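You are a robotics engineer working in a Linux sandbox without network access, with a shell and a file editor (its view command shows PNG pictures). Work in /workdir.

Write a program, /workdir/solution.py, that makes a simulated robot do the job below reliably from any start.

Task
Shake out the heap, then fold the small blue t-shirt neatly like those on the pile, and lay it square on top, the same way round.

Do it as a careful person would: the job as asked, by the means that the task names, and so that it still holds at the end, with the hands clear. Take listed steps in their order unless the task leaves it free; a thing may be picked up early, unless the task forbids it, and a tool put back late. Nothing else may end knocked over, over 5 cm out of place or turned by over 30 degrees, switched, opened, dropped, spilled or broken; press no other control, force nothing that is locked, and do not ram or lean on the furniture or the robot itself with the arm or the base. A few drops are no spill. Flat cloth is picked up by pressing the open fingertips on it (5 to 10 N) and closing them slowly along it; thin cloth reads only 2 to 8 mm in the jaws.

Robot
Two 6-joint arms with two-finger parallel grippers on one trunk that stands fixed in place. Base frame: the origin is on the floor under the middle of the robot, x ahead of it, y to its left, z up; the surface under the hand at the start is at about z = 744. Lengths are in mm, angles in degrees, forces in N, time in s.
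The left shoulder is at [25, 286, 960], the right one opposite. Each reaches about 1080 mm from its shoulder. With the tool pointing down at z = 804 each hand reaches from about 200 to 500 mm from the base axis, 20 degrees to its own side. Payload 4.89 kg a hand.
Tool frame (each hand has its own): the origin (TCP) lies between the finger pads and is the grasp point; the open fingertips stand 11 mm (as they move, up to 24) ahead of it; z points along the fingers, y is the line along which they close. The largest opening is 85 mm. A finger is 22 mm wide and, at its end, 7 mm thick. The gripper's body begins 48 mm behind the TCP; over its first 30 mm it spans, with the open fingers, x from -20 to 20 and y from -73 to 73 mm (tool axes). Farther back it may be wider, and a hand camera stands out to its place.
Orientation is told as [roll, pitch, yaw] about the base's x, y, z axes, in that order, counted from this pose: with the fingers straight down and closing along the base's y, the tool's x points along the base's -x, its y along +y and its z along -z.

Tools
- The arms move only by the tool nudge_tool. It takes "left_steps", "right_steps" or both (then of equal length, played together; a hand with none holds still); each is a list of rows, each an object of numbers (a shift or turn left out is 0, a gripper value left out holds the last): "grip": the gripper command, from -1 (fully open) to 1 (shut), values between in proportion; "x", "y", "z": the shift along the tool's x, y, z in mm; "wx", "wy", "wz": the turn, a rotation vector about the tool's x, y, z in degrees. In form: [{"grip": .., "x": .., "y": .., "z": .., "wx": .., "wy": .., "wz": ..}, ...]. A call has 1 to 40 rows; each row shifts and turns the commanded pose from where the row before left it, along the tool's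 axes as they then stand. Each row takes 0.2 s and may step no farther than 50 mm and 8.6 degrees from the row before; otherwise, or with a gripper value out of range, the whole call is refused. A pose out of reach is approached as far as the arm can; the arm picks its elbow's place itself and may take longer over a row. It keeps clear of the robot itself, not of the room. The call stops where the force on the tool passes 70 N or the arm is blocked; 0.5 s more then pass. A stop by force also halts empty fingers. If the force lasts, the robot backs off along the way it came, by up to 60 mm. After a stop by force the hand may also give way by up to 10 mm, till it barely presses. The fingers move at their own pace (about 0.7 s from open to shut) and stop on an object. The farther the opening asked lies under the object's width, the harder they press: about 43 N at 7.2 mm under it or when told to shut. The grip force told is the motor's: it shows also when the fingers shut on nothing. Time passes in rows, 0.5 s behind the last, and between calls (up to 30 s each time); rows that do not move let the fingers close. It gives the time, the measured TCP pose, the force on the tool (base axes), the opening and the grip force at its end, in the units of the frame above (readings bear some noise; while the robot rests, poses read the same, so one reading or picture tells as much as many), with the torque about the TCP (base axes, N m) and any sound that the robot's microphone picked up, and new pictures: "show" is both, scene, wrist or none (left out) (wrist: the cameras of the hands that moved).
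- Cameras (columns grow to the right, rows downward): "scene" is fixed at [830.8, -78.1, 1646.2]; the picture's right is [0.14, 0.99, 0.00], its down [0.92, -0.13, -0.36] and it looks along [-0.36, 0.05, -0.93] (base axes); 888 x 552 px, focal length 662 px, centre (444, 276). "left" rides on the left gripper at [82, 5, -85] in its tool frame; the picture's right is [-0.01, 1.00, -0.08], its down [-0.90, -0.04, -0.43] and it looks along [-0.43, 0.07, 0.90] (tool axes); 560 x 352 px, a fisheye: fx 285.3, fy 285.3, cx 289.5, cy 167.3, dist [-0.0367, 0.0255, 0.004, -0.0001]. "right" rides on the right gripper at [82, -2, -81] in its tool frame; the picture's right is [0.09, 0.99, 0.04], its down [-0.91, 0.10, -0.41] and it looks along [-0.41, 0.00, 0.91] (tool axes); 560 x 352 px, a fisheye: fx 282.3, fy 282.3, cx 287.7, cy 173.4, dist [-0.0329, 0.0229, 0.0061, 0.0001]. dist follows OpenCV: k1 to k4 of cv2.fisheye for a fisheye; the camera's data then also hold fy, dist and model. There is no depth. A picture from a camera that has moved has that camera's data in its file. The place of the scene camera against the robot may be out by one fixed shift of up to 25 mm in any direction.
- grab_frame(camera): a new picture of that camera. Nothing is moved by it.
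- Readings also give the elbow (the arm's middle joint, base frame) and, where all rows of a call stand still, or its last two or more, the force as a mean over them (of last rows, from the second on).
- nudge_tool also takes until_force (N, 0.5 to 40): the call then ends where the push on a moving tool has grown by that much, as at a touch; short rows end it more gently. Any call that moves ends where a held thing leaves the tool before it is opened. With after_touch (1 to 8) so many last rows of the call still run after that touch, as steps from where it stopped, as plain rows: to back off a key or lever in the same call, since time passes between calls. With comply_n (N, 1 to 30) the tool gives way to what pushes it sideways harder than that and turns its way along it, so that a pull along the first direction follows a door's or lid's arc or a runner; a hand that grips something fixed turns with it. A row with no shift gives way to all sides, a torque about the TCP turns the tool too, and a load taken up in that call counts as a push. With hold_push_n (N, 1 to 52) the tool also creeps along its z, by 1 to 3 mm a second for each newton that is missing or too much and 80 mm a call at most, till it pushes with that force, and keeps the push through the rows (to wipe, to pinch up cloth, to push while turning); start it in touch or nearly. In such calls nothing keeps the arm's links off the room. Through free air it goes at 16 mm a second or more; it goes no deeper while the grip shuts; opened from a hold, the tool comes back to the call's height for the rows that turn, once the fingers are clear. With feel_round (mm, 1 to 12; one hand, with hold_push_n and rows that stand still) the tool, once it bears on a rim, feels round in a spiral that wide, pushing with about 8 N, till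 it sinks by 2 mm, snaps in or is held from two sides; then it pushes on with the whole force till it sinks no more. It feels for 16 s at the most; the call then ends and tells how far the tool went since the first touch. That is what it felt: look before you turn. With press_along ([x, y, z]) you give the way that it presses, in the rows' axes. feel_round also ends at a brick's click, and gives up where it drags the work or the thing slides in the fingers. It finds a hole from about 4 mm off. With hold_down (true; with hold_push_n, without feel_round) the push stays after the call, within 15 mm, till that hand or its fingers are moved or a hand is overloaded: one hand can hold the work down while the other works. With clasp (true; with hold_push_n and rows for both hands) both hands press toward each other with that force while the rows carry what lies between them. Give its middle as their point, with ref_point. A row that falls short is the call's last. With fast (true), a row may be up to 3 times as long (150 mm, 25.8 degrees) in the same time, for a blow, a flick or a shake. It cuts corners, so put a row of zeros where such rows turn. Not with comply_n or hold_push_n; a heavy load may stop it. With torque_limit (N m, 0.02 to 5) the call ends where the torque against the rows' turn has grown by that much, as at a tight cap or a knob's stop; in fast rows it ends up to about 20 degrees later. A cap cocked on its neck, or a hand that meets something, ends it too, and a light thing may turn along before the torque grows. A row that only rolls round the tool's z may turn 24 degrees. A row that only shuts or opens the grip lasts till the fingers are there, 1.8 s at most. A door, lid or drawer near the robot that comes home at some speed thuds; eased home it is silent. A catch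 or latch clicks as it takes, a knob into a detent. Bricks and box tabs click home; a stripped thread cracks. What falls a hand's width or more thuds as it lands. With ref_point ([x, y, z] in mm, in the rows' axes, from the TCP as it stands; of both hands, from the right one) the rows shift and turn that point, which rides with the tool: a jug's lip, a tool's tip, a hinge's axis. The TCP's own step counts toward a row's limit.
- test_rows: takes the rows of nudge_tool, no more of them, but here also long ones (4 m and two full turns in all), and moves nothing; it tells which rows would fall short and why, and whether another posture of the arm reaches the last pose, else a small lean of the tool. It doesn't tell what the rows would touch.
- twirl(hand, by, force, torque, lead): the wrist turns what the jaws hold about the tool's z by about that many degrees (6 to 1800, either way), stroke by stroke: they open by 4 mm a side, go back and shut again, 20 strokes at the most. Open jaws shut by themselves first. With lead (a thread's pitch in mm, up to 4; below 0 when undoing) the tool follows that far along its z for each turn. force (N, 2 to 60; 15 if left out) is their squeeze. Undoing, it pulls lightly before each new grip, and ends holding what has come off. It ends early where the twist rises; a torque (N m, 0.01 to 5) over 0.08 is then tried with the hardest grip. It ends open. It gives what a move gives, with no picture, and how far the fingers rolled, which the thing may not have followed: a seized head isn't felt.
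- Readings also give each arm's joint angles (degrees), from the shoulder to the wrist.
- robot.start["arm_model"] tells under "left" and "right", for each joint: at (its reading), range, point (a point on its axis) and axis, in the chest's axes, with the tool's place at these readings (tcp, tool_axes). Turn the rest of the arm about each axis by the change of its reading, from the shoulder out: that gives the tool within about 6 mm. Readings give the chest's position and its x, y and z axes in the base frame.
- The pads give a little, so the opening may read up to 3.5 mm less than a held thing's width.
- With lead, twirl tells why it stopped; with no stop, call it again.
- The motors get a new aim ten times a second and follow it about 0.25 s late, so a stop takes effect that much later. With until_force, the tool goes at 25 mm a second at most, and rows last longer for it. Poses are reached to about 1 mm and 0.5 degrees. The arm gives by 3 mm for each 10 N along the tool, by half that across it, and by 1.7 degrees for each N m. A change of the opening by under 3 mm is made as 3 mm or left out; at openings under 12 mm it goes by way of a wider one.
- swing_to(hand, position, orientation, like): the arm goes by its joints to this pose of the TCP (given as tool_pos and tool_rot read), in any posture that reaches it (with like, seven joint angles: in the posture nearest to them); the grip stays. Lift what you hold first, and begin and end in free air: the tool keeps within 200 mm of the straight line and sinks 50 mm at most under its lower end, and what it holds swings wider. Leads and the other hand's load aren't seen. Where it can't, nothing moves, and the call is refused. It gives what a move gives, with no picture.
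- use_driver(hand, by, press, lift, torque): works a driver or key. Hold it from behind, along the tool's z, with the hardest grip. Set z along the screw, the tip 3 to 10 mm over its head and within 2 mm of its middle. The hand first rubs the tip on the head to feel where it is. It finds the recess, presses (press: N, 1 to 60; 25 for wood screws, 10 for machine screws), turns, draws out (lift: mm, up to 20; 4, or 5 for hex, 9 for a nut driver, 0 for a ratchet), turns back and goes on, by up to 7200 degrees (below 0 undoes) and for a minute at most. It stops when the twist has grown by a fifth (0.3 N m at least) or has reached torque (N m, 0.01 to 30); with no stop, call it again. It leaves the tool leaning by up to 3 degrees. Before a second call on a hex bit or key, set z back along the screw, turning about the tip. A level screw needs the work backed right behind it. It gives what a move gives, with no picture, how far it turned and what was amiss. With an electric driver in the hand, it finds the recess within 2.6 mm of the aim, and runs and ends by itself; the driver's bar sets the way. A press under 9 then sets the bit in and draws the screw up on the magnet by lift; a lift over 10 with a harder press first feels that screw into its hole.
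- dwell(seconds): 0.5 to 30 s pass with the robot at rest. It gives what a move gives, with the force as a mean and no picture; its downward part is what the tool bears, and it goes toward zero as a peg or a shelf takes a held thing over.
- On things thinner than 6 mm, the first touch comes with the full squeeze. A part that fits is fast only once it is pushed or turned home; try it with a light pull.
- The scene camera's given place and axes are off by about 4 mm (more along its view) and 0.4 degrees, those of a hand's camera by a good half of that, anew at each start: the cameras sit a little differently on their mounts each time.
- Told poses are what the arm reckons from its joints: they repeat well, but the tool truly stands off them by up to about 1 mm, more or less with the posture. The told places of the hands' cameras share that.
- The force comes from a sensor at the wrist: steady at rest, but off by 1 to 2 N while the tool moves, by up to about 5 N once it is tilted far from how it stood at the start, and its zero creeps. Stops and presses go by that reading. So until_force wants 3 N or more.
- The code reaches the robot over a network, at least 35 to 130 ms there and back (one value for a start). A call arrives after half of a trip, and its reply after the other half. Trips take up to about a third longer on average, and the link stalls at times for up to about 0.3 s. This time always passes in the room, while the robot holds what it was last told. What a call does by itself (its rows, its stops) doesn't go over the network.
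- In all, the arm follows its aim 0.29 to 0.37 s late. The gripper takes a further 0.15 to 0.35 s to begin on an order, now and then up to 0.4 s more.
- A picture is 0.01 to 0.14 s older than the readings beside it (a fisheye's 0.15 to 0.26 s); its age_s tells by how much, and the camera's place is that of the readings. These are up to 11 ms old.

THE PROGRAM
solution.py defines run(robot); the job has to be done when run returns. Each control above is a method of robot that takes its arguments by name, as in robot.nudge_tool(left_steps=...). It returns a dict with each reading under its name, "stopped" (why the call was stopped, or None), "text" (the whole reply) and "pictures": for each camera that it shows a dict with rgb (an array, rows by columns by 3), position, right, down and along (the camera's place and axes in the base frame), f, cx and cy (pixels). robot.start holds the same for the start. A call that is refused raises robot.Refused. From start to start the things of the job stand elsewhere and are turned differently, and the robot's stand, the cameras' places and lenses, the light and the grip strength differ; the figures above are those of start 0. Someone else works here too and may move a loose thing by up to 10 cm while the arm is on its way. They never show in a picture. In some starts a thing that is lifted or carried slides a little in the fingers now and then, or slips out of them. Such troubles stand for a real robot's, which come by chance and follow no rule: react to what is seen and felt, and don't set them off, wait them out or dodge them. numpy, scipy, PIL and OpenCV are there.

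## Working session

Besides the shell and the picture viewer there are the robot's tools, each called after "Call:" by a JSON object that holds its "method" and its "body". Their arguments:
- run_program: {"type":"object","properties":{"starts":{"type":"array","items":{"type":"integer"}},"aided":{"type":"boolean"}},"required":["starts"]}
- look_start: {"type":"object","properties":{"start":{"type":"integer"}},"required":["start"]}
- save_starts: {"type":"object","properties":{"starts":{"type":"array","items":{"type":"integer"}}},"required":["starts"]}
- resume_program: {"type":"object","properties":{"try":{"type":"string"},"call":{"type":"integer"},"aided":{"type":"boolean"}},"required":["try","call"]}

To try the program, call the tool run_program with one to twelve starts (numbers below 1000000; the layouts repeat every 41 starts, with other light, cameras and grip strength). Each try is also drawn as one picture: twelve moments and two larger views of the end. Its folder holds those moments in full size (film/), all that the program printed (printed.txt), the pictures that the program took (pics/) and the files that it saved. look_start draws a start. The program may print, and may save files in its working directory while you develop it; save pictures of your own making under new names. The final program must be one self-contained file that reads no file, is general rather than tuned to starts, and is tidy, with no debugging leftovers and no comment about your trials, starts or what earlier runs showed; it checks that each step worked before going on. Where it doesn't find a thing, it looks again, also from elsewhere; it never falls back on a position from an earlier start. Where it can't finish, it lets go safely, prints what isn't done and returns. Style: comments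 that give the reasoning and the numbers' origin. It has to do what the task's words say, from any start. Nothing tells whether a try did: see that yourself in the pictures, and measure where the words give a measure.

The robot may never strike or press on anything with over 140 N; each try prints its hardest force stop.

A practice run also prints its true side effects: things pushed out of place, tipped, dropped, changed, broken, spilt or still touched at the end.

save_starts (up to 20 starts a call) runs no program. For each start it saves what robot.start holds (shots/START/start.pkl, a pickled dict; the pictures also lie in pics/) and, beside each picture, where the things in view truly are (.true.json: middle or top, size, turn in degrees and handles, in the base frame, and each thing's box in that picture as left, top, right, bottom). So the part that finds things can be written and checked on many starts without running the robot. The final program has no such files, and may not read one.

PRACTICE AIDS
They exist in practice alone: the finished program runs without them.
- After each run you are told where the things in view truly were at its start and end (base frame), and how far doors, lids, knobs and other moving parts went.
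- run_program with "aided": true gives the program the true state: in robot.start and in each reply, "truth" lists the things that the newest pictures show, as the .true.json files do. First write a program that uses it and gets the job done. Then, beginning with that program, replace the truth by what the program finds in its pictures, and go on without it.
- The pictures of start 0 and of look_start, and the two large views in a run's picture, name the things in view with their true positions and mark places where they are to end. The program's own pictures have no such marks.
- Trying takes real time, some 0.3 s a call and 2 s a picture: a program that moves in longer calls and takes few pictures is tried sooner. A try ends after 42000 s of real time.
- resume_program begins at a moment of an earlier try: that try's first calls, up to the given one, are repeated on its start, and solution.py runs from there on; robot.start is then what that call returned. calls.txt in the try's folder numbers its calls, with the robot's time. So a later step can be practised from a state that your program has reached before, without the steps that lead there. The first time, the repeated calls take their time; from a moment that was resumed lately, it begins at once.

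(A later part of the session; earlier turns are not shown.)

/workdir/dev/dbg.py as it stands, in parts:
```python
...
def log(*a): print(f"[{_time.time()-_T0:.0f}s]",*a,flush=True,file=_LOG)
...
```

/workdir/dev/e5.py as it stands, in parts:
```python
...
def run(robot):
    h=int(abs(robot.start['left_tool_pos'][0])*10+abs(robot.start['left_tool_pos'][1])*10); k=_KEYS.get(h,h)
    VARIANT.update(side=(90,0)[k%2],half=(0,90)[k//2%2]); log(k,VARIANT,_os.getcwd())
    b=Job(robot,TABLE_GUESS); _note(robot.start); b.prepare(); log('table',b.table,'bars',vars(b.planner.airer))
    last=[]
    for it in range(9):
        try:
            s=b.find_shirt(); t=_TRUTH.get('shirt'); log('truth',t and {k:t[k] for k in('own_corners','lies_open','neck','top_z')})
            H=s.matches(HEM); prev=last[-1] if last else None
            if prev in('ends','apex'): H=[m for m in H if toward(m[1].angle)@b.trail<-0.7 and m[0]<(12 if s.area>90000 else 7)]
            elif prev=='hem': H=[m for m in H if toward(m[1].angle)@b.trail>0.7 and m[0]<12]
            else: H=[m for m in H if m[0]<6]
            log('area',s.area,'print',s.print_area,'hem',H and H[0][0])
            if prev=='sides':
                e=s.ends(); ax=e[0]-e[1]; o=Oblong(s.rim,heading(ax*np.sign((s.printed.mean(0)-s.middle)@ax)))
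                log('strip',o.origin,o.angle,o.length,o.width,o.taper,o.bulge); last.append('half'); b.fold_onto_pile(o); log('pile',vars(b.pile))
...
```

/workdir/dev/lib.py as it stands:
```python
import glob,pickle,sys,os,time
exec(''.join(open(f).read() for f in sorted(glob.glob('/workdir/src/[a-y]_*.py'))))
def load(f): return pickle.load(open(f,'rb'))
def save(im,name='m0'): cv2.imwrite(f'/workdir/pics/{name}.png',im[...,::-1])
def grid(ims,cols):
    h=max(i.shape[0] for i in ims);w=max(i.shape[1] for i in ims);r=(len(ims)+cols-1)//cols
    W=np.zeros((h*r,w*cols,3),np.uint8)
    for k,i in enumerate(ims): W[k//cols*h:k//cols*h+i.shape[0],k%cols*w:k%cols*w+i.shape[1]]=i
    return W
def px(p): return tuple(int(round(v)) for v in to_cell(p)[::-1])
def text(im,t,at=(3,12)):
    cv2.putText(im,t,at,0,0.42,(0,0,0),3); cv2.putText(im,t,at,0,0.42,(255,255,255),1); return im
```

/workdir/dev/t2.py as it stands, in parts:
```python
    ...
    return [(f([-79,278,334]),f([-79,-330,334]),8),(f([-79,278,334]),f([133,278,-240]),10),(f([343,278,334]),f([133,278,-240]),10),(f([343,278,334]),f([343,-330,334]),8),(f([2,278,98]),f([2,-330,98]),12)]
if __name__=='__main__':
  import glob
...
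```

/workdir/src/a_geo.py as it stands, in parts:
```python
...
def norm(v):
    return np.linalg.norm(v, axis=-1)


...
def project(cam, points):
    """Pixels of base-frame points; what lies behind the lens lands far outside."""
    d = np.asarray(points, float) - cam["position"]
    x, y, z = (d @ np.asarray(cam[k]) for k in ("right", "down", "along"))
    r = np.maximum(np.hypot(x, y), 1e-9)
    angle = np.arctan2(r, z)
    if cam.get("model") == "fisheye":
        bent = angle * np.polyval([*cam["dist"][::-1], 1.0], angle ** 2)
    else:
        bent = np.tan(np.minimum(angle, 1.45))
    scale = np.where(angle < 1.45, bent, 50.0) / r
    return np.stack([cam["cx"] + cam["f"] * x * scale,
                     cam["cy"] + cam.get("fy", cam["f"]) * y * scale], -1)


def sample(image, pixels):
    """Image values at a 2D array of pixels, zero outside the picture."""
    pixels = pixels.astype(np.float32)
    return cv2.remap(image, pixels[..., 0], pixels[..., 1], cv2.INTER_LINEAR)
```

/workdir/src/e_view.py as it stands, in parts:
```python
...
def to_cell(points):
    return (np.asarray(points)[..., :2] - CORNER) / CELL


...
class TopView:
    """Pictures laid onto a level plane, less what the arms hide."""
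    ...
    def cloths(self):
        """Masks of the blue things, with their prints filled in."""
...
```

```bash
cd /workdir/dev; cat > stages.py <<'EOF'
from lib import *
import re
def crop(im,x0=250,x1=880,y0=130,y1=830):
    a,b=px([x0,y0]),px([x1,y1]); return np.ascontiguousarray(im[max(a[1],0):b[1],max(a[0],0):b[0]])
def around(v,c,r,scale=1.0):
    n=int(r*scale); g=np.moveaxis(np.indices((n,n)),0,-1)*(2/scale)+np.array(c[:2])-r
    return sample(v,to_cell(g)[...,::-1])
def tile(f,marks=True,r=300,scale=0.7,label=''):
    d=load(f);v=TopView(d['shots'],d.get('level',d['table']+4));im=v.rgb.copy();t=d['truth'].get('shirt')
    if t and marks:
        for p,c in zip(t['own_corners']+[t['neck']],[(255,0,0),(255,0,255),(255,255,0),(255,255,255),(0,255,0)]): cv2.circle(im,px(p),2,c,-1)
    eye=d['shots'][0][0]['position'][:2]; C=[v.points[m] for m in v.cloths()]
    c=min([(p.min(0)+p.max(0))/2 for p in C],key=lambda c:norm(c-eye),default=eye)
    return text(around(im,c,r,scale),re.sub(r'.*start(\d+)/d0*(\d+)_.*',r'\1:\2 ',f)+label)
def labels(r):
    out={};n=None
    for l in open(f'/workdir/runs/{r}/log.txt'):
        m=re.search(r'dump (\d+) look',l)
        if m: n=int(m[1]); out[n]=''
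        m=re.search(r"\] \['.*?(\w+)'\]",l) or re.search(r'ACT (\w+)',l)
        if m and n: out[n]+=m[1]+' '
        if 'TROUBLE' in l and n: out[n]+='!'
    return out
if __name__=='__main__':
    ims=[];n=int(sys.argv[2]);skip=int(sys.argv[3])
    for r in sys.argv[4:]:
        L=labels(r); T=[tile(f'/workdir/runs/{r}/d{k:03d}_look.pkl',label=L[k],scale=min(1,6.6/n)) for k in list(L)[skip:][:n]]
        ims+=T+[T[0]*0]*(n-len(T))
    save(grid(ims,n),sys.argv[1])
EOF
python3 stages.py m0 10 3 007_start{0..5} & python3 stages.py m1 10 3 007_start{6..11}; wait; for k in {0..11}; do echo == $k; grep -h "TROUBLE\|NOT IN\|strip\|flat\|result" ../runs/007_start$k/log.txt | grep '^\[' | cut -c1-170; done
```

```text
== 0
[1887s] flat 416.30837861120966 (np.float64(2.0461384914061163), array([418.3,   2.1]), np.float64(1.6682014875771927))
[2213s] strip [459.5 341.5] -88.16592837424906 427.34020761581735 158.93724786339607 9.71511010506999 19.060335239867896
[2528s] result {'origin': array([420.2, -54.6]), 'angle': np.float64(-52.66016674925991), 'length': np.float64(220.24618857011836), 'width': np.float64(203.4653156796901)
== 1
[1185s] flat 432.6763540770046 (np.float64(1.5383453027345753), array([433.2, -10.6]), np.float64(-1.1345161261123167))
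[1355s] TROUBLE stopped in row 4 (right hand): the held thing left the tool; the commanded pose is now the measured one Traceback (most recent call last):
[2584s] TROUBLE stopped in row 14 (right hand): the held thing left the tool; the commanded pose is now the measured one Traceback (most recent call last):
== 2
== 3
[1219s] flat 435.00467683911864 (np.float64(1.064239156208687), array([433.9, -13.9]), np.float64(-1.7418488598547412))
[1555s] strip [565.1 354.7] 41.249542101186584 449.1788787114883 198.48832588776014 13.937015250150136 10.318975890429584
[1563s] TROUBLE the shirt is out of the two hands' reach Traceback (most recent call last):
== 4
[1772s] flat 437.63526370893914 (np.float64(1.209330517260855), array([435.9,  -4.8]), np.float64(-2.0042854283351517))
[2156s] strip [540.1 271.1] -0.6739394559491448 449.62357458334554 159.20971695286613 3.3147374954107804 24.9840329746132
[2399s] result {'origin': array([426.2,  34.9]), 'angle': np.float64(41.681316968705104), 'length': np.float64(243.47620528243863), 'width': np.float64(215.0838187636216)
== 5
[1758s] TROUBLE the shirt is not in view Traceback (most recent call last):
[1775s] TROUBLE the shirt is not in view Traceback (most recent call last):
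[1793s] TROUBLE the shirt is not in view Traceback (most recent call last):
[1810s] TROUBLE the shirt is not in view Traceback (most recent call last):
[1828s] TROUBLE the shirt is not in view Traceback (most recent call last):
== 6
[1742s] flat 430.726067066222 (np.float64(2.1897166972881377), array([429.5,  21.6]), np.float64(-1.6138965841509503))
[2056s] strip [562.4 405.8] -79.87347325834054 453.10559656382395 159.45617802744934 -11.94727488008668 11.179702455147847
[2415s] result {'origin': array([413.8,  53.4]), 'angle': np.float64(43.750360885893095), 'length': np.float64(236.9206262787461), 'width': np.float64(228.92402325525848)
== 7
[1193s] flat 432.4701101213382 (np.float64(1.6759481988757046), array([430.6, -17.3]), np.float64(1.7543785486826096))
[1251s] NOT IN REACH [[[685.0, 345.0, 1015.0, -2.0, -9.0, -119.0], [550.0, 422.0, 1015.0, 20.0, 16.0, -116.0]], [[309.0, -19.0, 855.0, -2.0, 45.0, 104.0], [331.0, 135.0, 
[1499s] strip [509.7 193. ] -113.50782282331456 593.790462301831 218.74502383401727 -80.70240962800841 114.72221432793165
[1644s] TROUBLE the cloth is not in the jaws Traceback (most recent call last):
[1728s] TROUBLE the cloth is not in the jaws Traceback (most recent call last):
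[1775s] TROUBLE the shirt is not in view Traceback (most recent call last):
[1792s] TROUBLE the shirt is not in view Traceback (most recent call last):
[1810s] TROUBLE the shirt is not in view Traceback (most recent call last):
== 8
[760s] NOT IN REACH [[[679.0, 554.0, 849.0, 2.0, -1.0, -104.0], [620.0, 290.0, 849.0, 9.0, -4.0, 76.0]], [[401.0, 571.0, 808.0, 40.0, -29.0, -77.0], [303.0, 303.0, 808.0,
[761s] NOT IN REACH [[[679.0, 554.0, 849.0, 2.0, -1.0, 76.0], [620.0, 290.0, 849.0, 8.0, -4.0, 76.0]], [[401.0, 571.0, 808.0, 46.0, -32.0, 70.0], [303.0, 303.0, 808.0, 54
[1080s] TROUBLE stopped in row 10 (right hand): the arm was blocked; the commanded pose is now the measured one Traceback (most recent call last):
[2331s] NOT IN REACH [[[298.0, 604.0, 928.0, 25.0, -3.0, -75.0], [273.0, 318.0, 928.0, -27.0, 45.0, 102.0]], [[794.0, 559.0, 808.0, -27.0, 8.0, -100.0], [745.0, 279.0, 80
[2331s] NOT IN REACH [[[298.0, 604.0, 928.0, 26.0, -5.0, 88.0], [273.0, 318.0, 928.0, -23.0, 43.0, 101.0]], [[794.0, 559.0, 808.0, -27.0, 6.0, 80.0], [745.0, 279.0, 808.0
[2546s] flat 430.62166384233205 (np.float64(1.2997285644516337), array([431.6,  -6.3]), np.float64(1.3906760447955548))
[2592s] NOT IN REACH [[[538.0, 470.0, 738.0, -16.0, 0.0, 180.0], [382.0, 470.0, 738.0, 12.0, 3.0, 180.0]], [[279.0, -5.0, 850.0, 62.0, 21.0, 86.0], [285.0, 151.0, 850.0, 
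[2600s] NOT IN REACH [[[610.0, 444.0, 738.0, 4.0, -1.0, 170.0], [456.0, 470.0, 738.0, 25.0, 5.0, 10.0]], [[279.0, -5.0, 850.0, 60.0, 13.0, 89.0], [285.0, 151.0, 850.0, -3
[2606s] TROUBLE the shirt is out of the two hands' reach Traceback (most recent call last):
== 9
[1514s] flat 422.29459380376016 (np.float64(1.6526679619688438), array([422.2, -32.9]), np.float64(-0.9621070675425187))
[1800s] strip [531.2 350.5] 180.89091063633367 435.98489146654686 202.44881360931186 -14.55067107910668 25.802562132843605
[1808s] TROUBLE the shirt is out of the two hands' reach Traceback (most recent call last):
[1964s] TROUBLE stopped in row 6 (left hand): the held thing left the tool; the commanded pose is now the measured one Traceback (most recent call last):
== 10
[1935s] flat 424.10572738942574 (np.float64(1.1460438821065972), array([426.2,  -6.6]), np.float64(1.2481028599272008))
[2195s] strip [520.2 266.7] 180.8766441423577 445.1997064067706 157.29037935731472 13.424708924184804 21.270196254585883
[2204s] TROUBLE the shirt is out of the two hands' reach Traceback (most recent call last):
== 11
[1870s] flat 431.6301894191633 (np.float64(1.0404928010792271), array([431.6, -21.8]), np.float64(-1.3946725411092302))
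[1933s] NOT IN REACH [[[457.0, 395.0, 746.0, 0.0, 0.0, 70.0], [613.0, 395.0, 746.0, -9.0, 26.0, 110.0]], [[253.0, 51.0, 858.0, 52.0, -11.0, -25.0], [248.0, -105.0, 858.0,
[1935s] NOT IN REACH [[[613.0, 395.0, 814.0, -10.0, -14.0, 70.0], [457.0, 395.0, 814.0, 5.0, 3.0, 70.0]], [[248.0, -105.0, 858.0, 57.0, 8.0, -23.0], [253.0, 51.0, 858.0, 
[2235s] strip [512.9 356.7] -78.1937834655534 443.01975211275703 199.46977310994487 -43.202085284476844 24.30974564699777
[2552s] result {'origin': array([400.2, -28. ]), 'angle': np.float64(5.1440940170420095), 'length': np.float64(245.09291864696985), 'width': np.float64(245.1108915678015)
```

View /workdir/pics/m0.png

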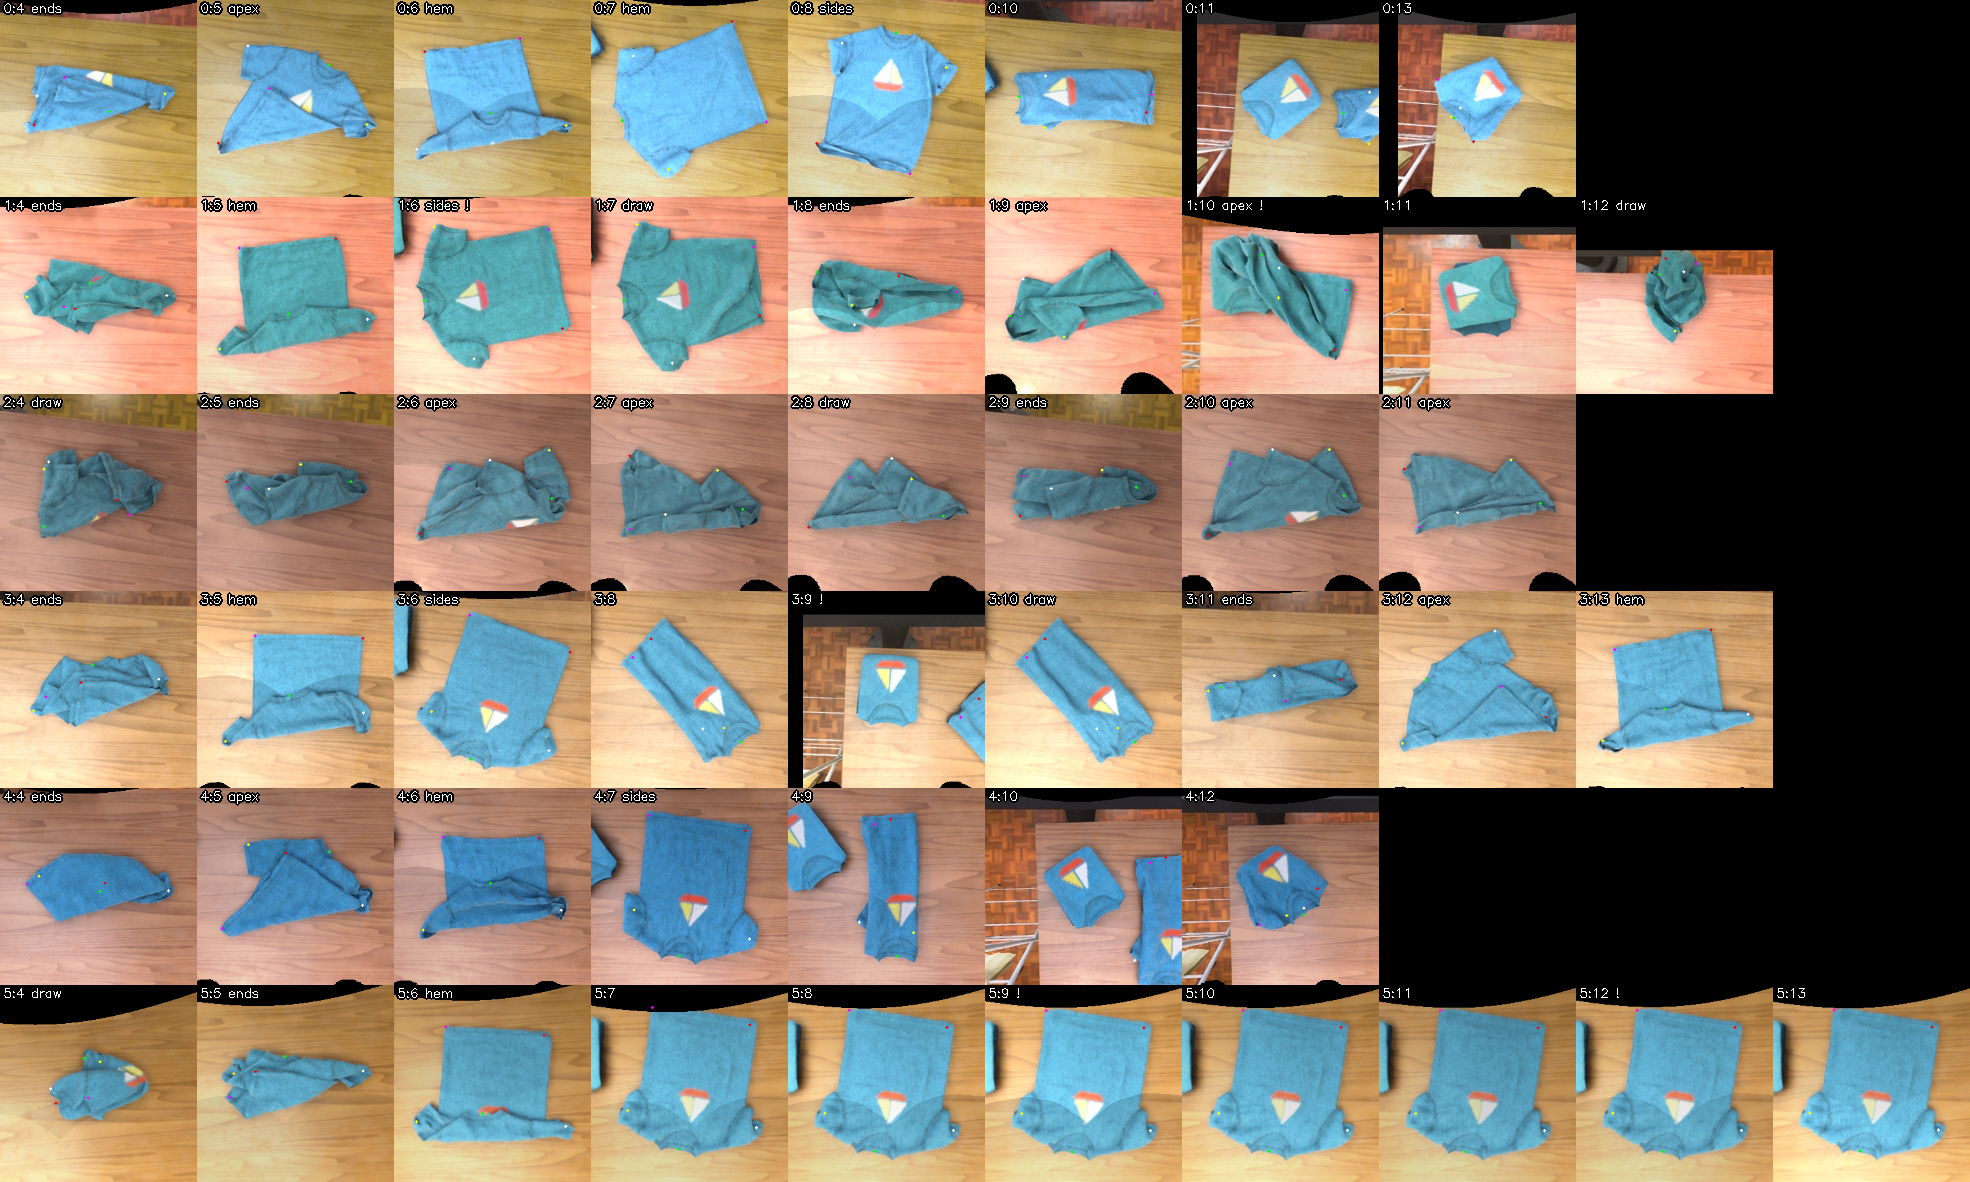

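View /workdir/pics/m1.png

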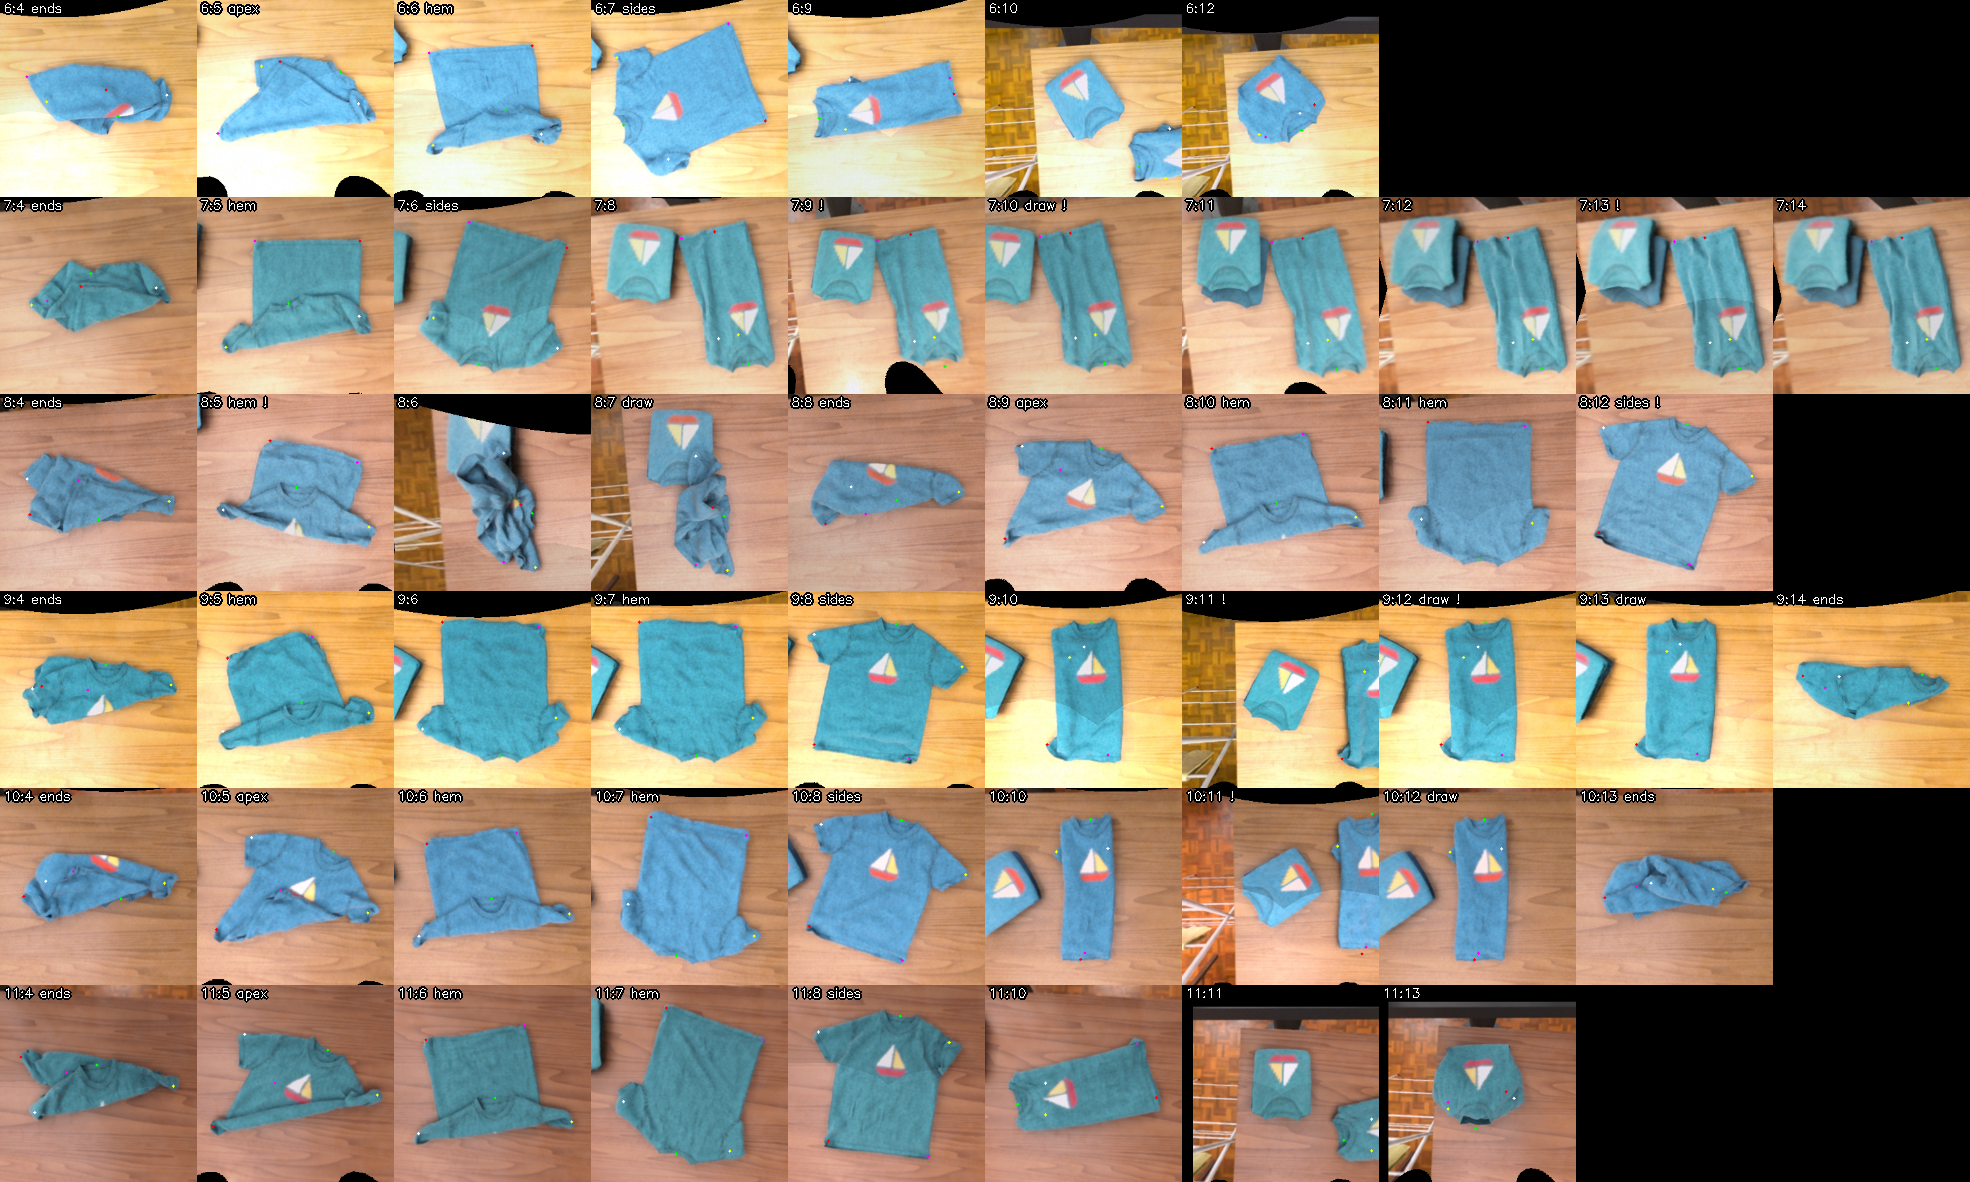

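```bash
cd /workdir/dev; cat > t12.py <<'EOF'
from stages import *
ims=[tile(f'../runs/007_start{k}/d{n:03d}_look.pkl',r=250,scale=1.5) for k,n in[(0,10),(4,9),(3,8),(11,10)]]
ims+=[tile(f'../runs/007_start{k}/d{n:03d}_look.pkl',r=170,scale=2.2) for k,n in[(0,13),(4,12),(6,12),(11,13)]]
for k in (0,4,6,11):
    d=load(glob.glob(f'../runs/007_start{k}/d*hang_half.pkl')[0]); ims.append(np.vstack([cv2.resize(d[c]['rgb'],(375,187)) for c in('left','right')]))
save(grid(ims,4))
EOF
python3 t12.py; for k in 0 1 3 4 6 7 9 10 11; do echo == $k $(grep -m1 side ../runs/007_start$k/log.txt | cut -c1-50); awk '/sides.\]/{f=1} /draw.\]/{f=0} f' ../runs/007_start$k/log.txt | grep -A1 "hold_push" | grep -o "clk [0-9.]* n=[0-9]*\|w[0-9][0-9.]*" | tr '\n' ' '; echo; done; grep -B12 -m1 "TROUBLE" ../runs/007_start8/log.txt | grep -v plan | cut -c1-250
```

```text
== 0 [0s] 0 {'side': 90, 'half': 0} /workdir/runs/007_s
clk 285.8 n=4 w1.9 w3.1 clk 291.2 n=23 w1.9 w3.1 clk 327.7 n=4 w3.6 w2.4 clk 334.2 n=29 w3.1 w2.4 
== 1 [0s] 1 {'side': 0, 'half': 0} /workdir/runs/007_st
clk 197.6 n=4 w2.4 w8.9 clk 199.0 n=12 w2.4 w0.0 
== 3 [0s] 3 {'side': 0, 'half': 90} /workdir/runs/007_s
clk 203.1 n=4 w2.9 w2.4 clk 207.4 n=18 w2.9 w2.4 
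== 4 [0s] 4 {'side': 90, 'half': 0} /workdir/runs/007_s
clk 253.3 n=4 w3.1 w2.4 clk 256.8 n=13 w2.9 w2.4 clk 290.2 n=4 w1.9 w2.4 clk 295.1 n=21 w1.9 w1.9 
== 6 [0s] 6 {'side': 90, 'half': 90} /workdir/runs/007_
clk 231.4 n=4 w5.6 w2.3 clk 234.6 n=12 w3.3 w2.3 clk 272.8 n=4 w3.6 w2.3 clk 279.9 n=32 w3.6 w2.3 
== 7 [0s] 7 {'side': 0, 'half': 90} /workdir/runs/007_s
clk 198.6 n=4 w2.3 w2.7 clk 202.1 n=14 w2.3 w2.7 clk 242.1 n=4 w0.0 w1.7 
== 9 [0s] 9 {'side': 0, 'half': 0} /workdir/runs/007_st
clk 234.8 n=4 w2.7 w2.4 clk 238.2 n=13 w2.4 w2.4 
== 10 [0s] 10 {'side': 90, 'half': 90} /workdir/runs/007
clk 292.1 n=4 w3.2 w3.5 clk 295.4 n=13 w2.7 w3.5 
== 11 [0s] 11 {'side': 0, 'half': 90} /workdir/runs/007_
clk 305.1 n=4 w3.3 w6.3 clk 310.8 n=25 w3.0 w3.0 clk 352.3 n=4 w2.2 w3.0 clk 358.4 n=27 w2.2 w2.2 
[773s] CHOSEN 196 [[614, 608, 0, 1, 78], [566, 342, 0, 1, 78]] [[619, 649, -2, -13, 19], [351, 551, -6, 27, 19]] turn -60
[776s]   clk 120.9 n=15  L [614.2, 608.5, 807.7, 0.3, 1.1, 78.4] F[0.1, 0.4, 0.6] w32.3 R [566.1, 341.8, 805.2, 0.1, 1.4, 78.4] F[0.0, -0.7, 0.0] w32.0 
[783s]   clk 122.1 n=2  L [614.2, 608.3, 749.4, -0.0, 0.9, 78.3] F[0.1, 0.4, 0.3] w32.3 R [566.2, 341.4, 747.1, -0.0, 0.9, 78.4] F[-0.2, -0.7, 0.5] w32.0 
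[808s]   clk 123.9 n=5 {'until_force': 5} L [614.4, 608.1, 739.6, 0.1, 0.9, 78.3] F[-0.1, 0.1, 1.0] w32.3 R [566.3, 341.6, 739.3, -0.0, 0.9, 78.4] F[-0.3, -0.6, 1.7] w32.0 stopped in row 5 (right hand): the force on the tool changed by as muc
[929s]   clk 131.3 n=4 {'hold_push_n': 7} L [614.2, 608.2, 739.9, 0.3, 0.9, 78.2] F[0.4, -0.3, 7.0] w2.4 R [566.8, 342.6, 740.0, 0.1, 1.0, 78.3] F[0.6, -0.6, 7.0] w4.0 
[992s]   clk 134.8 n=14  L [773.1, 203.8, 1181.5, -0.3, 3.7, 18.9] F[-0.4, 0.1, 0.1] w1.9 R [518.3, 112.1, 1180.5, 8.3, 1.0, 18.4] F[-0.6, -0.5, -0.5] w3.5 
[1014s]   clk 136.7 n=7 {'until_force': 3} L [790.8, 212.2, 1180.5, -0.6, 3.8, 18.9] F[-2.3, -0.6, 0.4] w1.9 R [500.4, 106.0, 1181.4, 8.4, 1.0, 18.4] F[1.4, 0.0, -0.4] w3.5 stopped in row 6 (right hand): the force on the tool changed by as muc
[1027s]   clk 137.8 n=1  L [789.0, 230.7, 1143.2, -1.5, 4.5, 18.6] F[-1.2, -0.2, 0.1] w1.9 R [503.9, 128.6, 1141.4, 7.6, 3.2, 18.4] F[0.7, 0.4, -0.5] w3.5 
[1080s]   clk 140.2 n=12 {'fast': True} L [796.8, 207.8, 1097.3, -1.9, 5.0, 18.7] F[-0.3, -0.5, -1.1] w1.9 R [513.8, 105.5, 1097.3, 7.3, 3.9, 18.6] F[1.1, 0.0, 0.2] w3.5 stopped in row 10 (right hand): the arm was blocked; the commanded pos
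[1080s] TROUBLE stopped in row 10 (right hand): the arm was blocked; the commanded pose is now the measured one Traceback (most recent call last):
```

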